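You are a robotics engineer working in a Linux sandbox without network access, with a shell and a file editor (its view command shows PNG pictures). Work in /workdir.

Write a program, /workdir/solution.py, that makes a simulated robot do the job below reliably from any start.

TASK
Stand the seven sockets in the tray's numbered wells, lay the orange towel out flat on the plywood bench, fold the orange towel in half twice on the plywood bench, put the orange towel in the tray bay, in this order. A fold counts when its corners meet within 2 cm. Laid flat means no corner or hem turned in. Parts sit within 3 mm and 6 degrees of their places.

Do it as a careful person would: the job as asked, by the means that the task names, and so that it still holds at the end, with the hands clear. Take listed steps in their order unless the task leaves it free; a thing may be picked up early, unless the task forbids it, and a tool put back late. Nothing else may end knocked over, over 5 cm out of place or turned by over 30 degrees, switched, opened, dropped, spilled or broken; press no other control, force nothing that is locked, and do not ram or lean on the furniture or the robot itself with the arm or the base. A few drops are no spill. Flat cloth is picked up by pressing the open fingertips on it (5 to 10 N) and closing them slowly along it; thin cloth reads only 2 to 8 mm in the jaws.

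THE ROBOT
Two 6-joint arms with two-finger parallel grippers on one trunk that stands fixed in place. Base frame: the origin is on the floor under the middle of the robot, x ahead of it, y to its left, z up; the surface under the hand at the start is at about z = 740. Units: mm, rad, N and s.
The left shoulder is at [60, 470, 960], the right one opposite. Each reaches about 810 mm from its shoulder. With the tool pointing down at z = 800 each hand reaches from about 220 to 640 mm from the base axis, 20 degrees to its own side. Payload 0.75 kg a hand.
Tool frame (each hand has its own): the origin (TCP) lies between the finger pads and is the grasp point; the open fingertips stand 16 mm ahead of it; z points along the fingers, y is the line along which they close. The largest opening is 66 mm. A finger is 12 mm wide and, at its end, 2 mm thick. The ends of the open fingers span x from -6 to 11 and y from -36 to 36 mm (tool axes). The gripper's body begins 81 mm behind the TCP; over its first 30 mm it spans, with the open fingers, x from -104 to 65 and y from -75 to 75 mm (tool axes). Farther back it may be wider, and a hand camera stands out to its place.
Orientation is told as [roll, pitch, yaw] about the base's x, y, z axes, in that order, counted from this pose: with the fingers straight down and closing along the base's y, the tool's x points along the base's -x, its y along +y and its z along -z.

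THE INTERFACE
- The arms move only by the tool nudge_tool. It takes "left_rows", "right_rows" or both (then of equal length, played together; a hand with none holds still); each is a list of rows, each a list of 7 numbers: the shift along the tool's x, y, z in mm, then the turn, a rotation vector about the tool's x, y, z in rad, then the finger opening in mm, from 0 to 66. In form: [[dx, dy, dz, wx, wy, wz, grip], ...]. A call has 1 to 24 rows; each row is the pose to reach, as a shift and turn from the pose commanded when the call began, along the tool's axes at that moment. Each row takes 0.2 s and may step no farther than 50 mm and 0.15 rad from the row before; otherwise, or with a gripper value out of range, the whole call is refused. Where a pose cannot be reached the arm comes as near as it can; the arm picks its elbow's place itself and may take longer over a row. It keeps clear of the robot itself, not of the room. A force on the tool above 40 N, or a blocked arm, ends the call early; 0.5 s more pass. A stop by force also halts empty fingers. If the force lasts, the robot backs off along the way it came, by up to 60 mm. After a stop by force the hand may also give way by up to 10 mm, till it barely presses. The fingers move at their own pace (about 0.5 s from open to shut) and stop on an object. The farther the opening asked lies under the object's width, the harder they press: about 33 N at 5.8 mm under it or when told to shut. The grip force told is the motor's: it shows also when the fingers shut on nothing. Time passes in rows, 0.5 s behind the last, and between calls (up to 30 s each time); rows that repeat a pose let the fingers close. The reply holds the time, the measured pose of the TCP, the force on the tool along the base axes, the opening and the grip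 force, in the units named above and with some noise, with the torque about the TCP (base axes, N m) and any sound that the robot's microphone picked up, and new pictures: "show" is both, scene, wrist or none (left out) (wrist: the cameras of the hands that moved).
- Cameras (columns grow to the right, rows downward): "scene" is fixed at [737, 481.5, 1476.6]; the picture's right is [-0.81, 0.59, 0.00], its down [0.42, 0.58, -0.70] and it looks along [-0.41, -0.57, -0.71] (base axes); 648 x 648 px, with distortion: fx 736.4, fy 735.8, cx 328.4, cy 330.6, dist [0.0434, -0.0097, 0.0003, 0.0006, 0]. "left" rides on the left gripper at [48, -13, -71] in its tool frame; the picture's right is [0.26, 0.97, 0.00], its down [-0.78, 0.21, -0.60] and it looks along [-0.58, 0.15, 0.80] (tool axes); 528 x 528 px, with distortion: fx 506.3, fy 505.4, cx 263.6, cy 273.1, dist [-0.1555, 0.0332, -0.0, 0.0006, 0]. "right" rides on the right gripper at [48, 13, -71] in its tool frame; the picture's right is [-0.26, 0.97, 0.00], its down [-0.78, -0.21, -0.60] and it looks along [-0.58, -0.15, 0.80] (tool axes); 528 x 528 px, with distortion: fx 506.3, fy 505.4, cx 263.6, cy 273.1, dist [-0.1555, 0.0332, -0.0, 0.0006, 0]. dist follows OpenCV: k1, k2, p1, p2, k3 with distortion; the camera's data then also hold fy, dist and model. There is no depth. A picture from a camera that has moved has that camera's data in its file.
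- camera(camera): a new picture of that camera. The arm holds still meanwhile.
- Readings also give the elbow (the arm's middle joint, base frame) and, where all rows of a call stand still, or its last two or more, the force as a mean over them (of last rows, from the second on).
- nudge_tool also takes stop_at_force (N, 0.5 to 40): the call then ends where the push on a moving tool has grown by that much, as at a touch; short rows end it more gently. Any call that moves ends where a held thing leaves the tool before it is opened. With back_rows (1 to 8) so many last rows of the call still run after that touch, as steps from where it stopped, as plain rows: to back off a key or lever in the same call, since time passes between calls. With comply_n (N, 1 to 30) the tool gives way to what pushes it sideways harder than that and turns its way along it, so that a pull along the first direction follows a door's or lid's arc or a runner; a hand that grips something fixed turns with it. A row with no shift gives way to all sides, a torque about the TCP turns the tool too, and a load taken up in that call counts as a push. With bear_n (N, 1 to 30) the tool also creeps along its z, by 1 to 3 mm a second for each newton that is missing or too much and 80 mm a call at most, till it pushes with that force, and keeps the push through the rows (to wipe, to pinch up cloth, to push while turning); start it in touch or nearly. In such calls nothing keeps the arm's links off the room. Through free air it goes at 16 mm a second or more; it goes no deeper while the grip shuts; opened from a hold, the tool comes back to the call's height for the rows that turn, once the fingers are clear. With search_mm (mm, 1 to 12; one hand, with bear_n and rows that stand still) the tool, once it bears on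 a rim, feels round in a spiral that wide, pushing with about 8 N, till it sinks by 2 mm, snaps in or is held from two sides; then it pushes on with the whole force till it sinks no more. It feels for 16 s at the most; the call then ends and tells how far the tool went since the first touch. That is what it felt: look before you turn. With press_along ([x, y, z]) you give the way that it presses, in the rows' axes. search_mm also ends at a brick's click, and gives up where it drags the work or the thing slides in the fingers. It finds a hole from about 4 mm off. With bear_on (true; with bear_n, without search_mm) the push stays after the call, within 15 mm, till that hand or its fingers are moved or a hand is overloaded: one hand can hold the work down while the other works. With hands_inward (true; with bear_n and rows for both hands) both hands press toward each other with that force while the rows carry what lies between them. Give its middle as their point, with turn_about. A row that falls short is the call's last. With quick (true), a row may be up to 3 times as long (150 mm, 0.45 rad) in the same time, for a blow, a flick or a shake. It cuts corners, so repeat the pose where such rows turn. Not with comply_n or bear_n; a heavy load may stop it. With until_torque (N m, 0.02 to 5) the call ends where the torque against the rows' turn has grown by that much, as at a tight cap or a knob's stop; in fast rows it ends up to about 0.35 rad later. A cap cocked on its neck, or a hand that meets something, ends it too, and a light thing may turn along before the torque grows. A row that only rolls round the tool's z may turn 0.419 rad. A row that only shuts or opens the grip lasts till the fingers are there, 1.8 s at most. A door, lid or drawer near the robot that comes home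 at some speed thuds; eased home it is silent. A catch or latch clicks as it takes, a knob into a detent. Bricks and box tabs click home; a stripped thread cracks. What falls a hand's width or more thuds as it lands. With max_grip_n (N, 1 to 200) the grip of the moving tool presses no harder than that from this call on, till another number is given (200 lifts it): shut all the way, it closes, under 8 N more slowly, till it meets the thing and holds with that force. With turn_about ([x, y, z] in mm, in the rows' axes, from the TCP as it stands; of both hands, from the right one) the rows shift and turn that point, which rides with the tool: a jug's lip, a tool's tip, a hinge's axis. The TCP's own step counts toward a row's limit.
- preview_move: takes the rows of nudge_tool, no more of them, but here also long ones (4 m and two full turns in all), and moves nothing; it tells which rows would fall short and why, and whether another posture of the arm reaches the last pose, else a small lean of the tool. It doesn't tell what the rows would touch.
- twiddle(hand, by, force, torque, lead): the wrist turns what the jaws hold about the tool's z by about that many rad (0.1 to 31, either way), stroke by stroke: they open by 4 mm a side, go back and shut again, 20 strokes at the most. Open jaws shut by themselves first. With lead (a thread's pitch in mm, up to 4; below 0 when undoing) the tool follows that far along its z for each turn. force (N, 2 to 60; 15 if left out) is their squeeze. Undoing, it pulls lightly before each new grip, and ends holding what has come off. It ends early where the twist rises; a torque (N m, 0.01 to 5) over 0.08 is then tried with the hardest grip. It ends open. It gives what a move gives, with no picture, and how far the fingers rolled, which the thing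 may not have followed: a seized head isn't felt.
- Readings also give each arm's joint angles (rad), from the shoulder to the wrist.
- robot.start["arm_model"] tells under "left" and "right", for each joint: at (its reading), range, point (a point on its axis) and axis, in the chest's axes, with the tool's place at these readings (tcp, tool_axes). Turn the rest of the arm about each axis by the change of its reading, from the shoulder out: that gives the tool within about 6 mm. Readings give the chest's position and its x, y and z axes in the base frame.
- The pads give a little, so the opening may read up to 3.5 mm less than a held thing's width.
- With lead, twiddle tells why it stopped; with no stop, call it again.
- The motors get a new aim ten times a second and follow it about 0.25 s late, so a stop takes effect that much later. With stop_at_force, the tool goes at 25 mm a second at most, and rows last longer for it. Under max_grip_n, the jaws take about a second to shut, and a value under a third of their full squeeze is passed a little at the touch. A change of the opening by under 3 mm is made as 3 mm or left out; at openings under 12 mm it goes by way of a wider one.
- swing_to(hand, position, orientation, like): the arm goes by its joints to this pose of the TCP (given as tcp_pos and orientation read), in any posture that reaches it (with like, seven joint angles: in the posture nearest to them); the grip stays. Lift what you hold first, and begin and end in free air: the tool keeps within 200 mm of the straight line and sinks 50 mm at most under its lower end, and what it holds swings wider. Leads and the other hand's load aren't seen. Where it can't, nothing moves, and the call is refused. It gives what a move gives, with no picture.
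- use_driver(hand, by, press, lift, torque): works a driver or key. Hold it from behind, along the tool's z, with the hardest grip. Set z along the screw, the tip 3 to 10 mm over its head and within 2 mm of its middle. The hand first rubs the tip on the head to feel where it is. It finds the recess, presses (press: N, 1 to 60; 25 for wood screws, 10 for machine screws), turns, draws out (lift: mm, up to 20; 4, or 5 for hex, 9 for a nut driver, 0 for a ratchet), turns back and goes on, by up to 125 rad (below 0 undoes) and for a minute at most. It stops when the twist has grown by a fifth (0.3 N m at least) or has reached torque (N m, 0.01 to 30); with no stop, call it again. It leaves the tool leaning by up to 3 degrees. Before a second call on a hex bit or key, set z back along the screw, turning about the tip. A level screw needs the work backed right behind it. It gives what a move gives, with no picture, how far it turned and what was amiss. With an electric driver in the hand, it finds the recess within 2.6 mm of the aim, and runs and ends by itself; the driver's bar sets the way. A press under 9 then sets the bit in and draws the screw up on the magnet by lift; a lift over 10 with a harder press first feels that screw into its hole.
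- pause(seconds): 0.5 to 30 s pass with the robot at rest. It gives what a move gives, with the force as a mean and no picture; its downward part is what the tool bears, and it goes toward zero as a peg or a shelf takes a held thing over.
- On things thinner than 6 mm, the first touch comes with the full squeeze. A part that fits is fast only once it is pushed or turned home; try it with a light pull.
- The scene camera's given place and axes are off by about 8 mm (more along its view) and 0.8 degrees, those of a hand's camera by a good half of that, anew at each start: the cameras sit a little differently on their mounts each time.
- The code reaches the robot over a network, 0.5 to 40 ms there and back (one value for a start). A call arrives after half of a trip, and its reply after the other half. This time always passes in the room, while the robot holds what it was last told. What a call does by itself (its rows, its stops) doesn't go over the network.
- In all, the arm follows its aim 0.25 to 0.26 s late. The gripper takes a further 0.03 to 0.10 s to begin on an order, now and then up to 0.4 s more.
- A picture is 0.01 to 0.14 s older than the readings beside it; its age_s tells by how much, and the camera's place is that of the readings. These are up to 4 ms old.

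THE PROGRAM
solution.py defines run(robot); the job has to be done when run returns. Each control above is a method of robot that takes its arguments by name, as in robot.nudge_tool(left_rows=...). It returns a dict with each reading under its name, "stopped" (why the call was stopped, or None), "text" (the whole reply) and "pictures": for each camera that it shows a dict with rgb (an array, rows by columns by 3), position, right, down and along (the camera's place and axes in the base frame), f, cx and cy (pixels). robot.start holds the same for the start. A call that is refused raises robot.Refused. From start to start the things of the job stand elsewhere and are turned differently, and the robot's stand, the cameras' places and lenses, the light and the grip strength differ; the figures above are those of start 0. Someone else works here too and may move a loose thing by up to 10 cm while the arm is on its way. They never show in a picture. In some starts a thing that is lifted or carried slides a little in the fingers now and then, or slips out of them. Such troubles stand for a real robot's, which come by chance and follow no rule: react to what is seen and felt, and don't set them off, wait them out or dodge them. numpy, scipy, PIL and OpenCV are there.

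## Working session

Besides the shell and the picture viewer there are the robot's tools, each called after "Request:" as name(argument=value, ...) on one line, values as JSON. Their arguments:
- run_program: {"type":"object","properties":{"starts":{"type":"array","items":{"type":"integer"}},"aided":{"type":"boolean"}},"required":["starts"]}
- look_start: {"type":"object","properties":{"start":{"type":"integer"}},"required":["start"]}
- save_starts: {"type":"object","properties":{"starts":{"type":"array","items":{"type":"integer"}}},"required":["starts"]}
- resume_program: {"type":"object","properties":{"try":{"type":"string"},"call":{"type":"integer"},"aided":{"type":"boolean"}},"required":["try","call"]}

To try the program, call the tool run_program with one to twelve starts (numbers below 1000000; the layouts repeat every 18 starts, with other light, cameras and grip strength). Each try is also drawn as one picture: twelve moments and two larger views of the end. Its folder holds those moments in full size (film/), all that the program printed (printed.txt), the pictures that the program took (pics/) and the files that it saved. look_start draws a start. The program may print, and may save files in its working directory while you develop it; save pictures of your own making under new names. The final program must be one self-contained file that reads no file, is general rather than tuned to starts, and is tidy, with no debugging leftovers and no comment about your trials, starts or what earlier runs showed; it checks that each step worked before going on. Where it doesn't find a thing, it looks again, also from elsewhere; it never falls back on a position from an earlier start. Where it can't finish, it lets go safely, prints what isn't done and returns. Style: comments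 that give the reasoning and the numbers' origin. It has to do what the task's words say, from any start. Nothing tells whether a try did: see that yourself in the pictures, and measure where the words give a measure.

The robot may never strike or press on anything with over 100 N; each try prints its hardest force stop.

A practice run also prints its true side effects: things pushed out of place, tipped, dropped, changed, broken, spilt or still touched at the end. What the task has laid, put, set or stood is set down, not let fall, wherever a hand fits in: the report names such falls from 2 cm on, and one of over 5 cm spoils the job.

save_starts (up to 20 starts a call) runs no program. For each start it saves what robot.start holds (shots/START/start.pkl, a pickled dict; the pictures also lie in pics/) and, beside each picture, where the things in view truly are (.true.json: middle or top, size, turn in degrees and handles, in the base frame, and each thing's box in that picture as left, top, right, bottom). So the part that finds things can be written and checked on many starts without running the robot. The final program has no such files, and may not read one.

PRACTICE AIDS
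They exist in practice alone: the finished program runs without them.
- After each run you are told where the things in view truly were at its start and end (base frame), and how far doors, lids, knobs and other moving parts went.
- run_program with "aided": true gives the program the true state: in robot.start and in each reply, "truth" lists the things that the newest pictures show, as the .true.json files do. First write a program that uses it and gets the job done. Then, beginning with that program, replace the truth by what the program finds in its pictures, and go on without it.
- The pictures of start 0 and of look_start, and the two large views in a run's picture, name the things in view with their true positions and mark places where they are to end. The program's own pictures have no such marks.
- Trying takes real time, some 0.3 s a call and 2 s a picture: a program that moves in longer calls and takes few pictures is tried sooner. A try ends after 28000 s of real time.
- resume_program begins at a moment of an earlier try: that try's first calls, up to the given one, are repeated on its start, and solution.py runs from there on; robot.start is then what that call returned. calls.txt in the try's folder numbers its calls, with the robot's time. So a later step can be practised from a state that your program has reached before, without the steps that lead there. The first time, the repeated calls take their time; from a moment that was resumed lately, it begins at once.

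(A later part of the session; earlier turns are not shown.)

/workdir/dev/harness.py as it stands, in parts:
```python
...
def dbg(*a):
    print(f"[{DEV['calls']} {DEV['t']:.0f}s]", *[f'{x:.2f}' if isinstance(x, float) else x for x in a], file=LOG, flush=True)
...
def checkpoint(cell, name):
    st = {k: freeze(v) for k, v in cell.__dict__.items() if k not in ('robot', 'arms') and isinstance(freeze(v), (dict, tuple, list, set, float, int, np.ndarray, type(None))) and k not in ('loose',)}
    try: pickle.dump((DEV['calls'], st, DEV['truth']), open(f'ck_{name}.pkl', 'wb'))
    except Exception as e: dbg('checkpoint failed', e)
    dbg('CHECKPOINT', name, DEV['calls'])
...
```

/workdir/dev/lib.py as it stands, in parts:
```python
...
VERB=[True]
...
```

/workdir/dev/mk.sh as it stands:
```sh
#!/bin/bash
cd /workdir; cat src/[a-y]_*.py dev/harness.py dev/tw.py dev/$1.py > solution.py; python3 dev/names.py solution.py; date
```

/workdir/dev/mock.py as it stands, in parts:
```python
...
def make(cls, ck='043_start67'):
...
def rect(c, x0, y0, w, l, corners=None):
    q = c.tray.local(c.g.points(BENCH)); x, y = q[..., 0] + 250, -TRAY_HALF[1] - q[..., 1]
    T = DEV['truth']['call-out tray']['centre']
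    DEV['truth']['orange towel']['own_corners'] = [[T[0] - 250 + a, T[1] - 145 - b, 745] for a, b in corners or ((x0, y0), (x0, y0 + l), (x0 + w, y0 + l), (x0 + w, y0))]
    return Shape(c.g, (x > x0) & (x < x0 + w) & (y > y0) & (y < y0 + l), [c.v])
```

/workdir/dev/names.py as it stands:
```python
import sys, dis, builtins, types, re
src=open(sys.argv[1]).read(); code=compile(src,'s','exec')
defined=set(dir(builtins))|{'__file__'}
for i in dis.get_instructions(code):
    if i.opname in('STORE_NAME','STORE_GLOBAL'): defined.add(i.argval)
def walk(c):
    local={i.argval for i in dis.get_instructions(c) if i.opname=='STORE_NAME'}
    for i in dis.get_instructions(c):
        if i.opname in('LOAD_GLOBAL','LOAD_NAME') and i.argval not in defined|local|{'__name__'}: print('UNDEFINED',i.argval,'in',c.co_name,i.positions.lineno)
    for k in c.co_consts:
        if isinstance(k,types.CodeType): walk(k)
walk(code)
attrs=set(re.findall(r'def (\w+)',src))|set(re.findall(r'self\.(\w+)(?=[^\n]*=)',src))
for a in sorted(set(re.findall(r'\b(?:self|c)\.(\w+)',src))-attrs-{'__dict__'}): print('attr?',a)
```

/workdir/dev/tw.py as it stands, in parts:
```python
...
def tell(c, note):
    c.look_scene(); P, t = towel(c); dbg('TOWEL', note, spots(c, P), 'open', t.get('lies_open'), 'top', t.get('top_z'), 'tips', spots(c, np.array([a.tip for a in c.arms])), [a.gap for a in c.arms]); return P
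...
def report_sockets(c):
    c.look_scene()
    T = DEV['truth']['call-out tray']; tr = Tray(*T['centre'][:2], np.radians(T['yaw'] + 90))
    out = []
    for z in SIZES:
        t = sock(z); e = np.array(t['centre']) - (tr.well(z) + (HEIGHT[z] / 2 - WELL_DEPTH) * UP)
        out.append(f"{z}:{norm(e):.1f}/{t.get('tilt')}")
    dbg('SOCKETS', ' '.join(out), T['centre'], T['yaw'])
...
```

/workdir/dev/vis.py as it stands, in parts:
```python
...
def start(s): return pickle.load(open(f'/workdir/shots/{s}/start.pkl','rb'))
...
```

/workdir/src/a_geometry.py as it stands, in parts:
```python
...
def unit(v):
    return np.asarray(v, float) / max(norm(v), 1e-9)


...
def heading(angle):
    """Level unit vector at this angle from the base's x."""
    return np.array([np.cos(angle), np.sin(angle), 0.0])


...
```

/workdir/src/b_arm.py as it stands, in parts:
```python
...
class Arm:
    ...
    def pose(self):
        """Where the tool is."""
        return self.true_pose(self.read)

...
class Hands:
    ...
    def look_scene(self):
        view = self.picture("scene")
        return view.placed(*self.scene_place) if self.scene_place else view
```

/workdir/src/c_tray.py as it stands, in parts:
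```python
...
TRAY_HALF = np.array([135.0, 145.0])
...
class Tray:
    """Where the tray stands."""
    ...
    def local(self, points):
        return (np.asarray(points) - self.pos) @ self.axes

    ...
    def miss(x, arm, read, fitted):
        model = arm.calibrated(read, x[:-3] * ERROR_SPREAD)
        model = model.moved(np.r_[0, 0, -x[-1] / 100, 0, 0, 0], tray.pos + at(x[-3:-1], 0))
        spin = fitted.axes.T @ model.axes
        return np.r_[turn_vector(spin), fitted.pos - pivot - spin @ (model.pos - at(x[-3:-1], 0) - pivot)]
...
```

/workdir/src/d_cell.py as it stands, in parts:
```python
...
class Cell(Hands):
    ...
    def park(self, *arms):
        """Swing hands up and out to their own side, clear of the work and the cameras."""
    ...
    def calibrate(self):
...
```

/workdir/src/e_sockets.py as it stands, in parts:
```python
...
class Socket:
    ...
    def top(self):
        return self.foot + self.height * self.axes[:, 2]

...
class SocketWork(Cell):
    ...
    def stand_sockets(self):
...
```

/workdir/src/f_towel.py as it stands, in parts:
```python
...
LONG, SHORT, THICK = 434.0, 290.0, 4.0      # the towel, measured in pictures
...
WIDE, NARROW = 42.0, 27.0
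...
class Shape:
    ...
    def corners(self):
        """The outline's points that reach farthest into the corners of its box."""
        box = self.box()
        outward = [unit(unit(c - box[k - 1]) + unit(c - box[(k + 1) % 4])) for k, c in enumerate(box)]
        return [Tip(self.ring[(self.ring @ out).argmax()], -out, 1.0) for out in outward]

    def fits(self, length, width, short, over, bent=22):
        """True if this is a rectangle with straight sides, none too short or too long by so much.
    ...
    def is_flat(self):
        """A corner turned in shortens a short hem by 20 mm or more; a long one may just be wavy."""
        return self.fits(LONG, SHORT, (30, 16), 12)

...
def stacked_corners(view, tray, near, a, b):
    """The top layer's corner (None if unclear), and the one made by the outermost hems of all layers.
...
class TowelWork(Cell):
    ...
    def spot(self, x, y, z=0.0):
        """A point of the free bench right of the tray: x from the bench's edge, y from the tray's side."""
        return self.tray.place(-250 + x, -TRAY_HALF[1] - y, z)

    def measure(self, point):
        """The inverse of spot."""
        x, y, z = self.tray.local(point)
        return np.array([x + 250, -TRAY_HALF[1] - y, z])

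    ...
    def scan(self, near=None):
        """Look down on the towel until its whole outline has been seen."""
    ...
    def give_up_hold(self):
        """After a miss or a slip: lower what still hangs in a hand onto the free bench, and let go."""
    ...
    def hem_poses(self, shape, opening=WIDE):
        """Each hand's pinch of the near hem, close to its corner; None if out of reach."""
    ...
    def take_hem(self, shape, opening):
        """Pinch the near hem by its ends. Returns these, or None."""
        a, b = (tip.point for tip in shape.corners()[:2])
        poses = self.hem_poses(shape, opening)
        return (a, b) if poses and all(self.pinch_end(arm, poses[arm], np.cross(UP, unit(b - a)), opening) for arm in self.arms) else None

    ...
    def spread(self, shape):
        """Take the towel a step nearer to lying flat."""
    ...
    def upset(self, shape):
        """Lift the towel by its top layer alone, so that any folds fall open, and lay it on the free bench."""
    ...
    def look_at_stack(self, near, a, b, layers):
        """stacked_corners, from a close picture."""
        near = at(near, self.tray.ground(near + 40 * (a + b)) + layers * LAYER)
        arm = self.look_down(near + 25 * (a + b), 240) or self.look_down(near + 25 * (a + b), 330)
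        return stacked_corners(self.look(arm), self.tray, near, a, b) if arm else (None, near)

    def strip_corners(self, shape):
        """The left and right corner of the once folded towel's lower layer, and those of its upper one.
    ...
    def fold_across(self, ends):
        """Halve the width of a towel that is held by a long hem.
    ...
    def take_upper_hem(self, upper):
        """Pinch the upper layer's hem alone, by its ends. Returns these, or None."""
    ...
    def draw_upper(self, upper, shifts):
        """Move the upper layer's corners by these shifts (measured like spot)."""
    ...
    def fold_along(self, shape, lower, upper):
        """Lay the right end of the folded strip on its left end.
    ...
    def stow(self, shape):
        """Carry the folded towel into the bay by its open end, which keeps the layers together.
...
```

```bash
cd /workdir; cat src/e_sockets.py | sed -n 215,530p
```

```text
            if (refuted < 1 + 2 * (socket.score > 0.62)
                    and all(norm((self.tray.well(size) - socket.foot)[:2]) > 15 for size in self.seated)
                    and all((not socket.fallen, socket.score) > (not s.fallen, s.score) for s in rivals)):
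                self.loose = [s for s in self.loose if s not in rivals] + [socket]

    def shows_seated(self, view, size):
        """True if the picture shows the socket standing on the floor of its well, 14 mm under the rim."""
        wanted = self.in_well(size)
        seen = wanted.fitted(view, np.diag([1.5, 1.5, 2]), 0.03 * np.eye(3)[:2])
        dbg("check", size, seen.score, seen.top - wanted.top, np.degrees(seen.tilt))  #DBG
        return seen.score > SURE and norm(seen.top - wanted.top) < 6 and seen.gleams(view)

    def review_wells(self):
        """Look along the row: find the tray anew, and see which sockets stand in their wells."""
        known, self.seated = self.seated, set()
        for y in (-60, 60, -120, 120):
            arm = self.look_down(self.tray.place(WELL_X, y, 40), 300)
            if arm:
                view = self.look(arm)
                fitted, _, agree = snap_to_tray(view, self.tray, 120, known)
                moved = tray_as_seen(self.tray, view, fitted, self.tray.well(17))
                dbg("review", agree, moved.well(17) - self.tray.well(17))  #DBG
                if agree > 60 and norm(moved.well(17) - self.tray.well(17)) > 6:
                    self.tray = moved
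                self.seated |= {size for size in self.unseated() if self.shows_seated(view, size)}
            if y > 0 and self.seated >= known:
                return

    def survey(self, first=None):
        """Look down on the bench, place after place, until all loose sockets are found."""
        strip = [self.tray.place(-170, y, 30) for y in (130, -30, -190, -350)]
        wider = [self.tray.place(x, y, 30) for x, y in ((-190, 270), (-200, 50), (-200, -110), (-20, 70), (-20, -70), (-60, -260),
                                                        (-150, -480), (-30, 230), (80, -260), (60, -450))]
        self.loose, self.cloth, views = [], [], []
        for target in ([] if first is None else [at(first, BENCH + 30)]) + strip + wider:
            arm = self.look_down(target, 330)
            if arm:
                views.append((self.look(arm), target))
                view = views[-1][0]
                self.remember(spot_standing(view, self.tray, target, 190, self.unseated()))
                places = Grid(target - 190, target + 190, 6).points(BENCH + 10)
                orange, seen = view.resample(places, view.orange(self.tray))
                self.cloth += list(places[seen & (orange > 0.5)])
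            # Edges tell a fallen socket's size poorly, so those are sought once the others are known.
            for view, place in views if len(views) >= len(strip) or len(self.obstacles()) == len(SIZES) - 1 else ():
                for socket in self.obstacles():
                    view.hide(socket.body(), 3)
                self.remember(spot_lying(view, self.tray, place, 190, set(SIZES) - {s.size for s in self.obstacles()}))
            dbg("survey", target, [(s.size, s.foot[:2].round(1), round(s.score, 2), int(s.fallen)) for s in self.loose])  #DBG
            if len(self.obstacles()) >= len(SIZES):
                return

    def find_mouth(self, socket):
        """A fallen socket as seen from beyond its ends, or None if it is no longer there."""
        line, lead, fits = bearing(socket.axes[:, 2]), 0.0, []
        for towards in sorted((line, line + np.pi), key=lambda angle: -np.cos(angle)):
            arm = self.look_down(socket.middle, 260, unit(heading(towards) - UP))
            if arm and abs(lead) < 0.06:
                view = self.look(arm)
                seen = fit_lying(view, self.tray, socket.size, socket.middle, line)
                dbg("mouth", socket.size, [round(float(f.score), 2) for f in seen], unit(view.pos - socket.middle) @ heading(line))  #DBG
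                if max(fit.score for fit in seen) > FAIR:
                    lead, fits = lead + seen[0].score - seen[1].score, seen
            if abs(lead) > 0.06:
                break
        return fits[int(lead < 0)] if fits else None

    def close_look(self, arm, socket):
        """The socket as seen from just behind the grasp, or None if it is no longer there."""
        view = self.look(arm)
        if socket.fallen:
            seen = [socket.fitted(view, np.diag([2, 2, 0.5]), [0.04 * UP], (1.2, 0.8, 0.55, 0.4, 0.28))]
        else:
            seen = spot_standing(view, self.tray, socket.foot, 45, self.unseated())
        return max((s for s in seen if norm(s.foot - socket.foot) < 12 and s.score > FAINT), key=lambda s: s.score, default=None)

    # ---- planning ----

    def best_grasp(self, arm, socket, lean, spare, others):
        """Cost and pose of the roomiest grasp with this lean; a fallen socket leaves one yaw only."""
        best = (np.inf, None)
        for yaw in [bearing(socket.axes.T @ UP * -lean)] if socket.fallen else np.arange(48) * np.pi / 24:
            pos, axes = socket.grasp(yaw, lean)
            if arm.reaches(pos, axes) and arm.reaches(pos + 70 * UP, axes, 10):
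                cost = 0.5 * abs(arm.angles(pos, axes)[5])
                if cost < best[0]:
                    room = self.clearance((pos, axes), 2 * socket.radius + spare, others, self.cloth)
                    best = min(best, (cost + 0.12 * max(8 - room, 0) ** 2, (pos, axes)), key=lambda option: option[0])
        return best

    def plan(self, socket, goal):
        """The cheapest way to make socket into goal: cost, arm, and the tool's pose at both.

        The hand's body clears the bench up to a lean of 0.85 rad, just enough to right a fallen
        socket: it is taken leaning from its mouth's side, and stood up leaning the other way.
        """
        others, best = self.obstacles(socket), (np.inf, None, None, None)
        leans = np.arange(0, 0.61, 0.1)
        if socket.fallen:
            leans = np.outer((1.57, 1.35, 1.1) if goal.fallen else (0.82,), (1, -1)).ravel()
        for lean in leans:
            for arm in self.arms:
                # Leant by over 0.4 rad, the camera sees a held socket from the side and misjudges its tilt.
                cost = 8 * (abs(lean) - leans[0]) ** 2 + 60 * max(lean - 0.4, 0) * (not socket.fallen)
                start = self.best_grasp(arm, socket, lean, 14, others) if cost < best[0] else (np.inf, None)
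                if cost + start[0] < best[0]:
                    end = self.best_grasp(arm, goal, lean, 10, others)
                    best = min(best, (cost + start[0] + end[0], arm, start[1], end[1]), key=lambda option: option[0])
        return best

    def free_places(self, socket):
        """Places on the bench with room for the socket, those between the arms first."""
        places = [self.tray.place(x, y - self.tray.pos[1], 0) for y in sorted(range(-250, 251, 25), key=abs) for x in (-190, -215, -160)]
        return [place for place in places if self.tray.distance(place) > 40
                and all(s.distance(place + 10 * UP) > 42 for s in self.obstacles(socket))
                and np.linalg.norm(np.reshape(self.cloth, (-1, 3)) - place, axis=1).min(initial=99) > 35]

    def stopover(self, socket):
        """A pose on the free bench that the socket can be given, and from which it can go on."""
        places = self.free_places(socket)
        steps = [(Socket(socket.size, place), self.in_well(socket.size)) for place in places]
        if socket.fallen:
            steps += [(Socket.lying(socket.size, place, k * np.pi / 4), Socket(socket.size, place)) for place in places for k in range(8)]
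        loose, self.loose = self.loose, [s for s in self.loose if s is not socket]
        goal = next((goal for limit in (4, 6) for goal, then in steps
                     if self.plan(socket, goal)[0] < limit and self.plan(goal, then)[0] < limit), None)
        self.loose = loose
        return goal

    def next_step(self, socket):
        """The socket's next pose, and plan's way to it."""
        goal = self.in_well(socket.size)
        way = (np.inf, None, None, None) if socket.fallen else self.plan(socket, goal)
        stop = self.stopover(socket) if way[0] > 6 else None
        return (stop, self.plan(socket, stop)) if stop else (goal, way)

    # ---- handling ----

    def pick(self, arm, socket, pose):
        """Grasp the socket. Returns it if the fingers' gap fits its size (the pads give by about 0.6 mm)."""
        miss = self.creep(arm, pose, pose[1][:, 2], (42, 22, 8, 0), grip=2 * socket.radius + 14)
        for _ in range(2):
            if norm(miss) > 2.5:
                miss = self.creep(arm, pose, UP, (0,))
        dbg("pick miss", miss)  #DBG
        if norm(miss) < 5:
            self.set_grip(arm, 0, rows=2)
            size = min(SIZES, key=lambda size: abs(DIAMETER[size] - 0.6 - arm.gap)) if socket.fallen else socket.size
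            if abs(DIAMETER[size] - 0.6 - arm.gap) < 1.4:
                return Socket(size, socket.foot, socket.axes)
        self.let_go(arm, 2 * socket.radius + 14)
        return None

    def let_go(self, arm, opening):
        """Open the fingers and draw them back along their length."""
        self.set_grip(arm, opening, rows=2)
        pos, axes = arm.goal
        self.move(arm, (pos + axes[:, 2] * 70 / axes[2, 2], axes), step=18)

    def look_in_hand(self, arm, expected):
        """Measure how the socket sits in the fingers. Returns it, or None, and the picture."""
        view, (x, y, z) = self.look(arm), arm.pose[1].T
        bare = view.placed(view.pos, view.axes)
        bare.free = np.ones_like(view.free)
        held = expected.fitted(bare, [2 * x, 1.5 * y, 2 * z], [0.03 * x, 0.06 * y])
        if held.score < 0.6:        # it may have slid or pivoted on the pads
            guesses = [Socket(held.size, arm.tip + turn(pivot * y) @ (expected.foot - arm.tip) + slide * z, turn(pivot * y) @ expected.axes)
                       for slide in (-4, 0, 5, 10, 15) for pivot in (-0.4, -0.2, 0, 0.2, 0.4)]
            slid = max((guess.fitted(bare, [3 * x, y, 3 * z], [0.03 * x, 0.1 * y], (1.2, 0.8, 0.55, 0.4, 0.28), 200)
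                        for guess in guesses), key=lambda fit: fit.score)
            held = slid if slid.score > held.score + 0.1 else held
        held = held.fitted(bare, [0.5 * x, 0.4 * y, 0.5 * z], [0.012 * x, 0.02 * y], (0.28, 0.25, 0.2, 0.2))
        dbg("in hand", held.score, "foot", arm.pose[1].T @ (held.foot - arm.tip), "change", arm.pose[1].T @ (held.foot - expected.foot), np.degrees(held.tilt))  #DBG
        return held if held.score > FAIR else None, view

    def follow_tray(self, view, hidden):
        """Correct the tray's place by a close picture, if that shows enough of its edges."""
        for socket in hidden:
            view.hide(socket.body(), 4)
        fitted, _, agree = fit_to_tray(view, self.tray, (14, 9, 6, 4, 3), [0.002, 0.002, 0.012, 3, 3, 0.5])
        dbg("tray", agree)  #DBG
        if agree >= 14:
            self.tray = tray_as_seen(self.tray, view, fitted, self.tray.well(hidden[0].size))

    def sink(self, arm, held, axes):
        """Feel the held socket into its well with the tool turned to axes; True once it is in.

        Every move leaves the wrist about a millimetre off, which is all the play there is. So
        the foot is kept pressed on the rim by some 3 N (the arm yields 1 mm to a newton) and
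        steered by the readings, in a widening spiral, until it sinks. Harder, it would pivot
        between the pads or drag the tray.
        """
        well, (pos, now) = self.tray.well(held.size), arm.pose
        hold = now.T @ (held.foot - pos)
        enough = min(WELL_DEPTH, (axes @ (TIP * UP - hold))[2] - 5.5 * abs(axes[2, 0])) - 3
        self.creep(arm, (well + 2 * UP - axes @ hold, axes), -UP, (32, 18, 8, 3, 0))
        lag, push, last = (arm.goal[0] - arm.pose[0])[2], 3.0, -np.inf
        for step in range(18):
            pos, now = arm.pose
            miss = well - pos - now @ hold
            dbg("   sink", step, miss)  #DBG
            if miss[2] > enough:
                return True
            if miss[2] > 2:     # inside: the wall steers, and only its friction has to be overcome
                push, steer = push + 1.5 if miss[2] < last + 1 else 3.5, 0.3 * miss
            else:
                push, steer = 3.0, 0.8 * (miss + 0.16 * max(step - 5, 0) * heading(2.0 * step))
            if push > 9:
                break
            last = miss[2]
            self.play({arm: [(at(arm.goal[0] + steer, pos[2] + lag - push), arm.goal[1])]})
        return False

    def seat(self, arm, held, pose):
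        """Bring the held socket over its well and stand it there. Returns it if it is still held."""
        axes = pose[1]
        for _ in range(5):
            hold = arm.pose[1].T @ (held.foot - arm.pose[0])
            # Looking from behind the grasp shows the well's rim beside the socket's foot.
            over = self.tray.well(held.size) - axes @ hold + axes[:, 2] * (TRAVEL - 3 - BENCH - TRAY_ROW_TOP) / axes[2, 2]
            before = arm.pose
            self.move(arm, (at(arm.goal[0], max(arm.goal[0][2], over[2] + 8)), arm.goal[1]), (over + 8 * UP, axes), (over, axes), step=30)
            if arm.gap < held.radius:
                return None
            held = held.carried(before, arm.pose)
            seen, view = self.look_in_hand(arm, held)
            if seen is None:
                break
            self.follow_tray(view, [seen] + self.obstacles())
            before = arm.pose
            axes = turn(np.cross(seen.axes[:, 2], UP)) @ before[1]
            if self.sink(arm, seen, axes):
                return self.let_go(arm, 2 * held.radius + 10)
            held = seen.carried(before, arm.pose)
        return held

    def set_down(self, arm, held, goal, pose):
        """Put the held socket on the bench. False if it is lost on the way."""
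        before = arm.pose
        over = pose[0] + (TRAVEL - BENCH) * UP
        self.move(arm, (at(arm.goal[0], max(arm.goal[0][2], over[2])), arm.goal[1]), (over, pose[1]), step=30)
        if arm.gap < held.radius:
            return False
        held = self.look_in_hand(arm, held.carried(before, arm.pose))[0] or held.carried(before, arm.pose)
        axes = turn(np.cross(held.axes[:, 2], goal.axes[:, 2])) @ arm.pose[1]
        miss = self.creep(arm, (goal.foot - axes @ arm.pose[1].T @ (held.foot - arm.pose[0]), axes), -UP, (30, 12, 3, -2))
        dbg("set down", miss, arm.force)  #DBG
        self.let_go(arm, 2 * held.radius + 14)
        self.loose.append(goal)
        return True

    def put_back(self, arm, held, taken):
        """Stand a socket that will not go into its well on the nearest free place.

        If the hand can do that nowhere, it returns to the pose in which the socket was taken.
        """
        for place in sorted(self.free_places(held), key=lambda place: norm(place - held.foot)):
            for spin in (0, 0.5, -0.5, 1, -1):
                goal = Socket(held.size, place, turn(spin * UP) @ turn(np.cross(held.axes[:, 2], UP)) @ held.axes)
                pose = (place + goal.axes @ held.axes.T @ (arm.pose[0] - held.foot), goal.axes @ held.axes.T @ arm.pose[1])
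                if arm.reaches(*pose) and self.clearance(pose, 2 * held.radius + 14, self.obstacles()) > 3:
                    return self.set_down(arm, held, goal, pose)
        self.travel(arm, (taken[0] + 25 * UP, taken[1]))
        self.move(arm, taken, step=8, stop_at_force=8)
        self.let_go(arm, 2 * held.radius + 14)

    def transfer(self, socket):
        """Take one socket a step nearer to its well. False if things are not as believed."""
        self.loose.remove(socket)
        seen = self.find_mouth(socket) if socket.fallen else socket
        for _ in range(3):
            goal, (_, arm, start, end) = self.next_step(seen) if seen else (None, [None] * 4)
            if arm is None:
                self.mirages.append(socket.middle)
                return False
            socket = seen
            dbg("TRANSFER", socket.size, socket.foot, socket.axes[:, 2], "to", goal.foot, goal.axes[:, 2], arm.name)  #DBG
            self.park(self.other(arm))
            self.travel(arm, (start[0] + start[1][:, 2] * 62 / start[1][2, 2], start[1]), grip=OPEN)
            seen = self.close_look(arm, socket)
            dbg("close", seen and (seen.size, seen.foot - socket.foot, seen.score))  #DBG
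            if seen and seen.size == socket.size and norm(seen.foot - socket.foot) < 4:
                break
        else:
            return False
        held = self.pick(arm, seen, (start[0] + at(seen.middle - socket.middle, 0), start[1]))
        if held is None:
            return False
        if self.tray.distance(goal.foot) > 0:
            goal = Socket.lying(held.size, at(goal.middle, BENCH), bearing(goal.axes[:, 2])) if goal.fallen else Socket(held.size, goal.foot)
            return self.set_down(arm, held, goal, end)
        taken = arm.pose
        held = self.seat(arm, held, end)
        if held and arm.gap > held.radius:
            self.put_back(arm, held, taken)
        elif arm.grip > 0:
            self.set_grip(arm, OPEN)
            self.seated |= {size for size in [seen.size] if self.shows_seated(self.look(arm), size)}
        return seen.size in self.seated

    def stand_sockets(self):
        self.survey()
        for _ in range(4 * len(SIZES)):
            # The roomiest first: each one gone makes room for the rest. Fallen ones need the most.
            socket = min((s for s in self.loose if s.size not in self.seated), default=None,
                         key=lambda s: 1e3 if s.fallen else min(self.plan(s, self.in_well(s.size))[0], 1e4))
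            if socket is None or not self.transfer(socket):
                self.review_wells()
                if not self.unseated():
                    return
                self.survey(socket and socket.middle)
                if not self.loose:
                    if socket is None and not self.mirages:
                        break
                    self.mirages = []       # one of them may have been a socket after all
        raise Stuck(f"sockets not in their wells: {self.unseated()}")
```

```bash
cd /workdir/dev; cat k1.py; ls -la /tmp/cl.pkl; cat lib.py | head -50
```

```text
from lib import *
import os
if not os.path.exists('/tmp/cl.pkl'):
    D=[]
    for r in sorted(glob.glob('/workdir/runs/04[23]_*')):
        r=r.split('/')[-1]
        for v in views(r):
            if v.tag!='closeups': continue
            C=np.array([mine(v,p) for p in v.truth['orange towel']['own_corners']]); aim=v.hit(np.array([264,212.]),755)
            d=np.linalg.norm((C-aim)[:,:2],axis=1); near=C[d<110]
            if len(near) not in (2,4): continue
            mid=mine(v,v.truth['orange towel']['centre']); sy=np.sign(mid[1]-near[:,1].mean())
            D.append(dict(name=f'{r[:3]}_{r[9:]} {v.call}',v={k:x for k,x in v.__dict__.items() if k not in('truth','tray')},tray=(*v.tray.pos[:2],v.tray.yaw),near=near[np.argsort(near[:,2])],sy=sy))
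    pickle.dump(D,open('/tmp/cl.pkl','wb'))
D=pickle.load(open('/tmp/cl.pkl','rb'))
def corner_scores(view,tray,origin,a,b):
    steps=np.arange(-25,95,0.5); pts=origin+steps[:,None,None]*a+steps[:,None]*b
    shade,seen=view.resample(pts,np.log(view.rgb[...,:2]+np.float32(15)).mean(2)); cloth=np.clip(view.resample(pts,view.orange(tray))[0]/0.6,0,1)
    arms=[]
    for axis in (0,1):
        sig=[(2,4),(4,2)][axis]
        sharp=5*(ndimage.gaussian_filter(shade,sig,order=np.eye(2,dtype=int)[axis])-ndimage.gaussian_filter(shade,[(7,4),(4,7)][axis],order=np.eye(2,dtype=int)[axis]))
        edge=np.maximum(sharp/(np.abs(sharp)+0.05)*cloth,np.clip(7*ndimage.gaussian_filter(cloth,sig,order=np.eye(2,dtype=int)[axis]),-1,0.8))*seen
        run=np.arange(6,70); best=[]
        for slope in np.arange(-0.4,0.41,0.05):
            kernel=np.zeros((141,141),np.float32); idx=(70+np.rint(slope*run).astype(int),70+run); kernel[idx if axis==0 else idx[::-1]]=1/len(run)
            best.append(cv2.filter2D(edge.astype(np.float32),-1,kernel,borderType=cv2.BORDER_CONSTANT)-0.3*slope**2)
        arms.append(np.max(best,0))
    return pts,np.minimum(*arms),view.resample(pts)[0]
ims=[]
for d in D:
    v=object.__new__(View); v.__dict__.update(d['v']); tray=Tray(*d['tray']); N=d['near']; top=N[-1]
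    a,b=np.array([1.,0,0]),np.array([0,d['sy'],0]); o=np.array([N[:,0].min(),d['sy']*(N[:,1]*d['sy']).min(),N[0,2]+3+6*(len(N)-1)])
    pts,S,im=corner_scores(v,tray,o,a,b); pk=peaks(S,4,0.12)[:6]
    good=[p for p in pk if S[p]>max(0.3,0.5*S.max())]; best=max(good,key=sum) if good else None
    print(d['name'],len(N),'steep',round(-unit(o-v.pos)[2],2),'ztop',round(top[2]-o[2]+3),'err',best and (pts[best]-top)[:2].round(),[(round(float(S[p]),2),*(pts[p]-top)[:2].round().astype(int).tolist()) for p in pk[:4]])
    im=im.copy()
    for p in N: q=((p-o)@a+25)*2,((p-o)@b+25)*2; cv2.circle(im,(int(q[1]),int(q[0])),2,(0,255,0) if p is top or (p==top).all() else (255,255,255),-1)
    if best: cv2.circle(im,(int(best[1]),int(best[0])),6,(0,0,255),1)
    ims.append(label(cv2.resize(im[:198,:198],(176,176)),d['name']))
n=9
while len(ims)%n: ims.append(ims[0]*0)
cv2.imwrite('/tmp/o.png',np.vstack([np.hstack(ims[i:i+n]) for i in range(0,len(ims),n)])[...,::-1])
-rw-r--r-- 1 agent agent 77658823 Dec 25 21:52 /tmp/cl.pkl
import glob, sys, pickle, json, time
import numpy as np
np.set_printoptions(precision=2, suppress=True, linewidth=200)
def dbg(*a): 
    if VERB[0]: print(*a)
VERB=[True]
def dbg_move(*a): pass
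def dbg_pic(*a,**k): pass
def dbg_img(*a,**k): pass
dbg_scan=dbg_snap=dbg_img
for f in sorted(glob.glob('/workdir/src/[a-y]_*.py')): exec(compile(open(f).read(), f, 'exec'))
from vis import tile, start, truth, loadpic
def views(run):
    out=[]
    for d in pickle.load(open(sorted(glob.glob(f'/workdir/runs/{run}*/views.pkl'),key=len)[0],'rb')):
        v=object.__new__(View); v.__dict__.update(d); v.rgb=cv2.imdecode(d['png'],1); n=v.rgb.shape[0]; v.edge_maps={}
        v.free=np.unpackbits(d['free'])[:n*n].reshape(n,n).astype(bool)
        v.tray=d['tray'] and Tray(*d['tray']); out.append(v)
    return out
def show(m): return np.ascontiguousarray(m[::-1,::-1])
def label(im,t): 
    im=im.copy(); cv2.putText(im,str(t),(4,16),0,.55,(0,0,0),3); cv2.putText(im,str(t),(4,16),0,.55,(255,255,0),1); return im
WORDS = dict(zip(SIZES, 'eleven thirteen fifteen seventeen nineteen twenty-two twenty-four'.split()))

def mine(v,p):
    T=v.truth['call-out tray']['centre']; return v.tray.place(p[0]-T[0],p[1]-T[1],p[2]-BENCH)
def sock(v,z): return v.truth[WORDS[z]+' millimetre socket']
def dots(im,v,P,col=(0,255,0),r=12,k=1,off=(0,0)):
    for p in v.project(P):
        if abs(p).max()<2000: cv2.circle(im,(int(((p[0]-off[0]+.5)*k-.5)*16),int(((p[1]-off[1]+.5)*k-.5)*16)),r,col,-1,cv2.LINE_AA,4)
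def crop_socket(v,s,text='',n=300):
    P=s.outline(v.pos)[0]+s.top; px=v.project(P); c=(px.max(0)+px.min(0))/2; w=int(max(np.ptp(px,axis=0).max()*1.25,40)); o=(c-w/2).astype(int)
    im=cv2.getRectSubPix(v.rgb,(w,w),(o[0]+(w-1)/2,o[1]+(w-1)/2)); im=cv2.resize((255*(im/255.)**.7).astype(np.uint8),(n,n),interpolation=cv2.INTER_CUBIC)
    dots(im,v,P,k=n/w,off=o,r=16); return label(im,text)
def thaw(o):
    if isinstance(o, dict) and '__cls__' in o:
        x = object.__new__(globals()[o['__cls__']]); x.__dict__.update({k: v for k, v in o.items() if k != '__cls__'}); return x
    return o
def cell(path='/workdir/runs/011_start7/ck_sockets.pkl', cls=None):
    n,st,tr=pickle.load(open(path,'rb'))
    c=object.__new__(cls or TowelWork); c.__dict__.update({k:thaw(v) for k,v in st.items()}); c.arms=(c.left,c.right); return c
```

```bash
cd /workdir/dev; cat > k2.py <<'EOF'
from lib import *
VERB[0]=False
D=pickle.load(open('/tmp/cl.pkl','rb')); ims=[]; t0=time.time()
for d in D:
    v=object.__new__(View); v.__dict__.update(d['v']); tray=Tray(*d['tray']); N=d['near']; top=N[-1]
    a,b=np.array([1.,0,0]),np.array([0,d['sy'],0]); o=np.array([N[:,0].min(),d['sy']*(N[:,1]*d['sy']).min(),N[0,2]+3+6*(len(N)-1)])
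    t,out=stacked_corners(v,tray,o,a,b)
    print(d['name'],len(N),'steep',round(-unit(o-v.pos)[2],2),'ztop',round(top[2]-o[2]+3),'top err',t is not None and ((t-top)[:2]*[1,d['sy']]).round(),'outer err',((out-o)[:2]*[1,d['sy']]).round(), 'offs',((N-o)[:,:2]*[1,d['sy']]).round().astype(int).tolist())
print(time.time()-t0)
EOF
python3 k2.py
```

```text
042_37 362 2 steep 0.99 ztop -1 top err [41. -6.] outer err [ 3. -2.] offs [[0, 0], [0, 4]]
042_37 365 2 steep 0.99 ztop -3 top err [2. 4.] outer err [0. 2.] offs [[16, 1], [0, 0]]
042_37 389 4 steep 0.96 ztop -8 top err [2. 4.] outer err [ 1. 30.] offs [[0, 24], [48, 3], [33, 0], [23, 36]]
042_37 391 4 steep 0.81 ztop -8 top err [-8. -5.] outer err [-14.  14.] offs [[0, 24], [48, 3], [33, 0], [23, 36]]
042_38 368 2 steep 1.0 ztop -5 top err [-18.   7.] outer err [ 0. -0.] offs [[0, 7], [17, 0]]
042_38 372 2 steep 1.0 ztop -4 top err [2. 2.] outer err [2. 2.] offs [[16, 0], [0, 2]]
042_38 392 4 steep 1.0 ztop 1 top err [0. 1.] outer err [-0.  0.] offs [[33, 1], [14, 3], [0, 0], [23, 8]]
042_38 394 4 steep 0.75 ztop 1 top err [-1.  1.] outer err [-14. -10.] offs [[33, 1], [14, 3], [0, 0], [23, 8]]
042_38 414 4 steep 1.0 ztop 2 top err [0. 0.] outer err [2. 2.] offs [[28, 5], [15, 0], [0, 6], [24, 15]]
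042_38 416 4 steep 0.79 ztop 2 top err [-2.  0.] outer err [-10.  -6.] offs [[28, 5], [15, 0], [0, 6], [24, 15]]
042_39 328 2 steep 1.0 ztop 3 top err [-2.  1.] outer err [-3.  2.] offs [[20, 4], [0, 0]]
042_39 332 2 steep 1.0 ztop 2 top err [-0. -0.] outer err [1. 1.] offs [[0, 0], [1, 12]]
042_39 354 4 steep 0.99 ztop -1 top err [ 1. -1.] outer err [-2.  3.] offs [[12, 0], [3, 9], [0, 4], [19, 36]]
042_39 356 4 steep 0.81 ztop -1 top err [ 2. -2.] outer err [-4. -9.] offs [[12, 0], [3, 9], [0, 4], [19, 36]]
042_39 375 4 steep 0.99 ztop -1 top err [ 1. -2.] outer err [-0.  2.] offs [[12, 0], [0, 4], [1, 0], [17, 32]]
042_39 377 4 steep 0.78 ztop -1 top err [ 1. -2.] outer err [-9. -7.] offs [[12, 0], [0, 4], [1, 0], [17, 32]]
042_47 354 2 steep 0.99 ztop -2 top err [-18.   6.] outer err [4. 4.] offs [[0, 8], [23, 0]]
042_47 356 2 steep 0.99 ztop -1 top err [50. -8.] outer err [4. 6.] offs [[27, 0], [0, 17]]
042_47 378 4 steep 0.99 ztop 0 top err [3. 0.] outer err [-1. 16.] offs [[34, 0], [2, 14], [0, 13], [27, 34]]
042_47 380 4 steep 0.8 ztop 0 top err [-32. -23.] outer err [-6. -1.] offs [[34, 0], [2, 14], [0, 13], [27, 34]]
042_47 400 4 steep 0.99 ztop -2 top err [-1. -1.] outer err [2. 7.] offs [[30, 0], [0, 7], [5, 6], [24, 35]]
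042_47 402 4 steep 0.8 ztop -2 top err [-27. -33.] outer err [-11.  -3.] offs [[30, 0], [0, 7], [5, 6], [24, 35]]
042_48 381 2 steep 0.99 ztop 2 top err [-25.  16.] outer err [-2. -3.] offs [[0, 16], [23, 0]]
042_48 383 2 steep 0.99 ztop 4 top err [ 0. -0.] outer err [0. 2.] offs [[0, 11], [4, 0]]
042_48 404 4 steep 0.99 ztop 0 top err [2. 2.] outer err [-1.  2.] offs [[0, 12], [4, 2], [1, 0], [19, 8]]
042_48 406 4 steep 0.76 ztop 0 top err [0. 1.] outer err [-16.  -5.] offs [[0, 12], [4, 2], [1, 0], [19, 8]]
042_48 428 4 steep 1.0 ztop 0 top err [-1.  1.] outer err [0. 0.] offs [[4, 12], [6, 0], [0, 8], [11, 19]]
042_48 431 4 steep 0.76 ztop 0 top err [-3. -1.] outer err [-6.  2.] offs [[4, 12], [6, 0], [0, 8], [11, 19]]
042_49 367 2 steep 0.99 ztop -3 top err [-27.   8.] outer err [0. 8.] offs [[0, 12], [30, 0]]
042_49 369 2 steep 0.99 ztop -2 top err [4. 2.] outer err [1. 1.] offs [[14, 1], [0, 0]]
042_49 390 4 steep 0.99 ztop 2 top err [3. 2.] outer err [ 2. -1.] offs [[21, 6], [7, 4], [0, 0], [25, 12]]
042_49 392 4 steep 0.77 ztop 2 top err [1. 0.] outer err [-8. -7.] offs [[21, 6], [7, 4], [0, 0], [25, 12]]
042_49 414 4 steep 0.99 ztop 0 top err [0. 1.] outer err [2. 2.] offs [[25, 3], [10, 0], [0, 6], [29, 19]]
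042_49 416 4 steep 0.8 ztop 0 top err [-5. -0.] outer err [ -4. -11.] offs [[25, 3], [10, 0], [0, 6], [29, 19]]
042_51 404 2 steep 1.0 ztop -2 top err [21.  6.] outer err [42.  4.] offs [[0, 11], [21, 0]]
042_51 406 2 steep 0.98 ztop -6 top err False outer err [-1.  4.] offs [[0, 10], [30, 0]]
043_55 506 2 steep 1.0 ztop 30 top err [5. 1.] outer err [72. -1.] offs [[0, 10], [64, 0]]
043_55 509 2 steep 0.99 ztop 4 top err [ 9. -4.] outer err [-7.  1.] offs [[0, 0], [49, 13]]
043_59 332 2 steep 0.99 ztop -3 top err [52. -6.] outer err [ 1. -1.] offs [[11, 0], [0, 21]]
043_59 336 2 steep 1.0 ztop 1 top err [2. 2.] outer err [ 4. -1.] offs [[2, 16], [0, 0]]
043_59 607 2 steep 0.99 ztop -3 top err [-55.  25.] outer err [ 4. 24.] offs [[0, 27], [60, 0]]
043_59 609 2 steep 0.99 ztop 3 top err [1. 2.] outer err [ 4. -1.] offs [[0, 18], [1, 0]]
043_65 387 2 steep 0.98 ztop -3 top err [0. 0.] outer err [-1.  2.] offs [[26, 0], [0, 24]]
043_65 389 2 steep 1.0 ztop 5 top err [ 2. -5.] outer err [ 0. -4.] offs [[0, 11], [8, 0]]
043_65 411 4 steep 0.99 ztop -8 top err [1. 0.] outer err [3. 0.] offs [[8, 20], [0, 31], [3, 2], [23, 0]]
043_65 413 4 steep 0.83 ztop -8 top err [-2. -6.] outer err [ -4. -12.] offs [[8, 20], [0, 31], [3, 2], [23, 0]]
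043_67 347 2 steep 0.99 ztop -3 top err [-38.  20.] outer err [-8.  0.] offs [[0, 17], [29, 0]]
043_67 349 2 steep 0.99 ztop 3 top err [-1. -2.] outer err [-2. -2.] offs [[1, 7], [0, 0]]
043_67 372 4 steep 1.0 ztop 23 top err [ 56. -27.] outer err [ 1. -2.] offs [[1, 24], [0, 16], [4, 0], [16, 41]]
043_67 374 4 steep 0.81 ztop 23 top err [-16. -46.] outer err [-10.  -6.] offs [[1, 24], [0, 16], [4, 0], [16, 41]]
043_79 525 2 steep 0.96 ztop -4 top err [10. 28.] outer err [ 7. 54.] offs [[32, 0], [0, 24]]
043_79 527 2 steep 0.99 ztop 0 top err False outer err [ -0. -25.] offs [[0, 5], [8, 0]]
14.492660999298096
```

```bash
cd /workdir/dev; cat > t17.py <<'EOF'
CAP = 1250; REC = []; P = {}; IDX = {}
def fspots(c, Q): q = c.tray.local(np.array(Q)); return np.c_[q[:, 0] + 250, -TRAY_HALF[1] - q[:, 1], q[:, 2]]
def rec(c, note, **kw):
    T = fspots(c, tell(c, note))
    if note == 'f1 drawn':
        z = np.argsort(T[:, 2]); IDX.update(lower=z[:2][np.argsort(T[z[:2], 1])], upper=z[2:][np.argsort(T[z[2:], 1])])
    REC.append(dict(note=note, call=DEV['calls'], t=DEV['t'], T=T, idx=dict(IDX), tips=fspots(c, [a.tip for a in c.arms]), axes=[a.pose[1] for a in c.arms], gaps=[a.gap for a in c.arms], P=dict(P), **kw))
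    pickle.dump(REC, open('rec.pkl', 'wb')); return T
def closeups(c, shape, before, stage): pass
class X(Job): pass
HOWS = [('tent', 24.0, 5.0), ('tent', 30.0, 8.0), ('hem', 0.0, 5.0), ('hem', 3.0, 5.0), ('hem', 4.0, 10.0)]
def cycle(c, rng, S):
    pick = lambda *o: o[rng.integers(len(o))]
    ahead, leftward = heading(c.tray.yaw), heading(c.tray.yaw + np.pi / 2)
    shape = c.scan(dict(heap=c.spot(170, 230), strip=c.spot(120, 240), packet=c.spot(120, 140), bay=c.tray.pos)[S['state']]); f = shape.area / LONG / SHORT
    dbg('STATE', S, f); P.clear(); P.update(follow=pick(1, 1, 0), short=pick(0, 10), hold=45, lead=4, roll=pick(-0.4, -0.1), z2=pick(28, 34), how={a.name: pick(*HOWS) for a in c.arms})
    if S['state'] == 'heap':
        if shape.is_flat() and c.hem_poses(shape, NARROW):
            c.steps, c.let_go_at = [], []; rec(c, 'f1 start', outline=fspots(c, [t.point for t in shape.corners()]))
            c.fold_across(c.take_hem(shape, NARROW))
            if REC[-1]['note'] == 'f1 laid': S.update(state='strip', draws=0)
        else: c.spread(shape)
    elif S['state'] == 'strip':
        if not shape.fits(LONG, SHORT / 2, 45, 60, 45):
            S['state'] = 'heap'
            return c.upset(shape) if f < 0.6 else c.spread(shape)
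        seen = c.strip_corners(shape); T = rec(c, 'al seen', seen=seen, outline=fspots(c, [t.point for t in shape.corners()]))
        true = np.array([T[IDX['lower'], :2], T[IDX['upper'], :2]])
        good = seen is not None and np.abs(np.array(seen) - true).max() < 9; dbg('VISION', good, seen and (np.array(seen) - true).ravel())
        lower, upper = seen if good else true; miss = lower + [[2, -7], [2, -13]] - upper; dbg('MISS', miss.ravel(), 'true', (true[1] - true[0]).ravel())
        late = DEV['t'] > CAP - 130
        if not late and S['draws'] < 3 and (np.abs(miss).max() > 4.5 or S['draws'] == 0):
            S['draws'] += 1; rec(c, 'al start', upper=upper, miss=miss); c.draw_upper(upper, miss)
        elif DEV['t'] < CAP - 330:
            rec(c, 'f1 again'); c.fold_across(c.take_upper_hem(upper)); S['draws'] = 0
        else:
            P['follow'] = 1; rec(c, 'f2 start'); c.fold_along(shape, lower, upper); S['tries'] = S.get('tries', 0) + 1
            if REC[-1]['note'] == 'f2 laid': S['state'] = 'packet'
            elif S['tries'] > 1: return True
    else:
        if not shape.fits(LONG / 2, SHORT / 2, 50, 60, 50): return True
        a, b, d, e = (t.point for t in shape.corners()); P['follow'] = 1
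        turned = S['state'] == 'bay' and c.tray.pos[1] < 50
        top, outer = c.look_at_stack(*((d, -ahead, leftward) if turned else (a, ahead, -leftward)), 4)
        rec(c, S['state'] + ' seen', top=None if top is None else c.measure(top), outer=c.measure(outer), outline=fspots(c, [a, b, d, e]))
        if S['state'] == 'bay': return True
        c.stow(shape); S['stows'] = S.get('stows', 0) + 1
        if REC[-1]['note'] == 'st laid': S['state'] = 'bay'
        elif S['stows'] > 1: return True
def experiment(robot):
    c = X(robot); c.calibrate(); rng = np.random.default_rng(int(abs(robot.start['left_tcp_pos'][0]) * 10 + abs(robot.start['right_tcp_pos'][1]) * 1000))
    try: c.stand_sockets()
    except Stuck as e: dbg('STUCK', e)
    c.park(*c.arms); checkpoint(c, 'sockets'); c.look_scene(); report_sockets(c); S = dict(state='heap'); errors = 0
    while DEV['t'] < CAP + 100 * (S['state'] != 'heap') and errors < 4:
        try:
            if cycle(c, rng, S): break
        except Exception as e:
            dbg('STUCK', traceback.format_exc()); errors += 1; c.give_up_hold()
    c.give_up_hold(); c.park(*c.arms); tell(c, 'END'); report_sockets(c)
EOF
./mk.sh t17; cd ..; python3 -c "import solution"; cat > dev/m3.py <<'EOF'
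from mock import *
import itertools
for ck in ('043_start67','043_start55','043_start65','043_start59'):
  c=make(X,ck); print(ck,c.tray.pos); c.hems=np.array([45.,45]); rng=np.random.default_rng(1)
  S.IDX.update(lower=np.array([0,1]),upper=np.array([3,2]))
  for state,args,st in (('heap',(50,30,290,434),{}),('strip',(45,30,145,434,[(45,30),(45,464),(55,460),(35,27)]),dict(draws=0)),('strip',(45,30,145,434,[(45,30),(45,464),(55,460),(55,27)]),dict(draws=0)),('strip',(45,30,145,434,[(45,30),(45,464),(55,460),(55,27)]),dict(draws=3)),('late',(45,30,145,434,[(45,30),(45,464),(47,451),(47,23)]),dict(draws=3)),('packet',(45,30,145,217),{})):
    DEV['t']=1200 if state=='late' else 0; t=DEV['t']; sh=rect(c,*args); c.scan=lambda near: sh; St=dict(state='strip' if state=='late' else state,**st); n=len(REC)
    S.IDX.update(lower=np.array([0,1]),upper=np.array([3,2]))
    cycle(c,rng,St); print(state,St,round(DEV['t']-t),[r['note'] for r in REC[n:]], P['how'])
EOF
cd dev; time python3 m3.py
```

```text
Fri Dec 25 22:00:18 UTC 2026
043_start67 [502.6  79.9 740. ]
   unreachable left [159.  39.  78.] steer
   unreachable left [150.  28.  62.] steer
heap {'state': 'strip', 'draws': 0} 44 ['f1 start', 'f1 drawn', 'f1 over', 'f1 laid'] {'left': ('tent', 24.0, 5.0), 'right': ('tent', 24.0, 5.0)}
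   unreachable left [124.  44. 103.] steer
   unreachable left [140.  37. 101.] steer
strip {'state': 'strip', 'draws': 1} 50 ['al seen', 'al start', 'al pinched', 'al over', 'al laid'] {'left': ('hem', 4.0, 10.0), 'right': ('hem', 0.0, 5.0)}
strip {'state': 'strip', 'draws': 1} 42 ['al seen', 'al start', 'al pinched', 'al over', 'al laid'] {'left': ('hem', 3.0, 5.0), 'right': ('hem', 0.0, 5.0)}
   unreachable left [153.  39.  78.] steer
strip {'state': 'strip', 'draws': 0} 55 ['al seen', 'f1 again', 'al pinched', 'f1 drawn', 'f1 over', 'f1 laid'] {'left': ('hem', 4.0, 10.0), 'right': ('hem', 0.0, 5.0)}
late {'state': 'packet', 'draws': 3, 'tries': 1} 33 ['al seen', 'f2 start', 'f2 pinched', 'f2 over', 'f2 laid'] {'left': ('tent', 24.0, 5.0), 'right': ('tent', 30.0, 8.0)}
packet {'state': 'bay', 'stows': 1} 28 ['packet seen', 'st pinched', 'st over', 'st laid'] {'left': ('tent', 30.0, 8.0), 'right': ('hem', 0.0, 5.0)}
043_start55 [505.8 220.5 740. ]
heap {'state': 'strip', 'draws': 0} 42 ['f1 start', 'f1 drawn', 'f1 over', 'f1 laid'] {'left': ('tent', 24.0, 5.0), 'right': ('tent', 24.0, 5.0)}
strip {'state': 'strip', 'draws': 1} 52 ['al seen', 'al start', 'al pinched', 'al over', 'al laid'] {'left': ('hem', 4.0, 10.0), 'right': ('hem', 0.0, 5.0)}
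strip {'state': 'strip', 'draws': 1} 45 ['al seen', 'al start', 'al pinched', 'al over', 'al laid'] {'left': ('hem', 3.0, 5.0), 'right': ('hem', 0.0, 5.0)}
strip {'state': 'strip', 'draws': 0} 57 ['al seen', 'f1 again', 'al pinched', 'f1 drawn', 'f1 over', 'f1 laid'] {'left': ('hem', 4.0, 10.0), 'right': ('hem', 0.0, 5.0)}
late {'state': 'packet', 'draws': 3, 'tries': 1} 37 ['al seen', 'f2 start', 'f2 pinched', 'f2 over', 'f2 laid'] {'left': ('tent', 24.0, 5.0), 'right': ('tent', 30.0, 8.0)}
packet {'state': 'bay', 'stows': 1} 30 ['packet seen', 'st pinched', 'st over', 'st laid'] {'left': ('tent', 30.0, 8.0), 'right': ('hem', 0.0, 5.0)}
043_start65 [552.  125.2 740. ]
   unreachable left [159.  40.  78.] steer
   unreachable left [143.  28.  59.] steer
heap {'state': 'strip', 'draws': 0} 43 ['f1 start', 'f1 drawn', 'f1 over', 'f1 laid'] {'left': ('tent', 24.0, 5.0), 'right': ('tent', 24.0, 5.0)}
   unreachable left [100.  47.  90.] steer
   unreachable left [136.  34. 100.] steer
   unreachable left [135.  27.  74.] steer
strip {'state': 'strip', 'draws': 1} 49 ['al seen', 'al start', 'al pinched', 'al over', 'al laid'] {'left': ('hem', 4.0, 10.0), 'right': ('hem', 0.0, 5.0)}
strip {'state': 'strip', 'draws': 1} 41 ['al seen', 'al start', 'al pinched', 'al over', 'al laid'] {'left': ('hem', 3.0, 5.0), 'right': ('hem', 0.0, 5.0)}
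   unreachable left [153.  40.  78.] steer
   unreachable left [136.  31.  59.] steer
strip {'state': 'strip', 'draws': 0} 53 ['al seen', 'f1 again', 'al pinched', 'f1 drawn', 'f1 over', 'f1 laid'] {'left': ('hem', 4.0, 10.0), 'right': ('hem', 0.0, 5.0)}
late {'state': 'packet', 'draws': 3, 'tries': 1} 33 ['al seen', 'f2 start', 'f2 pinched', 'f2 over', 'f2 laid'] {'left': ('tent', 24.0, 5.0), 'right': ('tent', 30.0, 8.0)}
packet {'state': 'bay', 'stows': 1} 30 ['packet seen', 'st pinched', 'st over', 'st laid'] {'left': ('tent', 30.0, 8.0), 'right': ('hem', 0.0, 5.0)}
043_start59 [506.3 169.2 740. ]
   unreachable left [158.  46.  83.] steer
heap {'state': 'strip', 'draws': 0} 43 ['f1 start', 'f1 drawn', 'f1 over', 'f1 laid'] {'left': ('tent', 24.0, 5.0), 'right': ('tent', 24.0, 5.0)}
strip {'state': 'strip', 'draws': 1} 50 ['al seen', 'al start', 'al pinched', 'al over', 'al laid'] {'left': ('hem', 4.0, 10.0), 'right': ('hem', 0.0, 5.0)}
strip {'state': 'strip', 'draws': 1} 43 ['al seen', 'al start', 'al pinched', 'al over', 'al laid'] {'left': ('hem', 3.0, 5.0), 'right': ('hem', 0.0, 5.0)}
   unreachable left [156.  42.  72.] steer
strip {'state': 'strip', 'draws': 0} 55 ['al seen', 'f1 again', 'al pinched', 'f1 drawn', 'f1 over', 'f1 laid'] {'left': ('hem', 4.0, 10.0), 'right': ('hem', 0.0, 5.0)}
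late {'state': 'packet', 'draws': 3, 'tries': 1} 36 ['al seen', 'f2 start', 'f2 pinched', 'f2 over', 'f2 laid'] {'left': ('tent', 24.0, 5.0), 'right': ('tent', 30.0, 8.0)}
packet {'state': 'bay', 'stows': 1} 30 ['packet seen', 'st pinched', 'st over', 'st laid'] {'left': ('tent', 30.0, 8.0), 'right': ('hem', 0.0, 5.0)}
real	0m18.824s
user	0m18.591s
sys	0m0.412s
```

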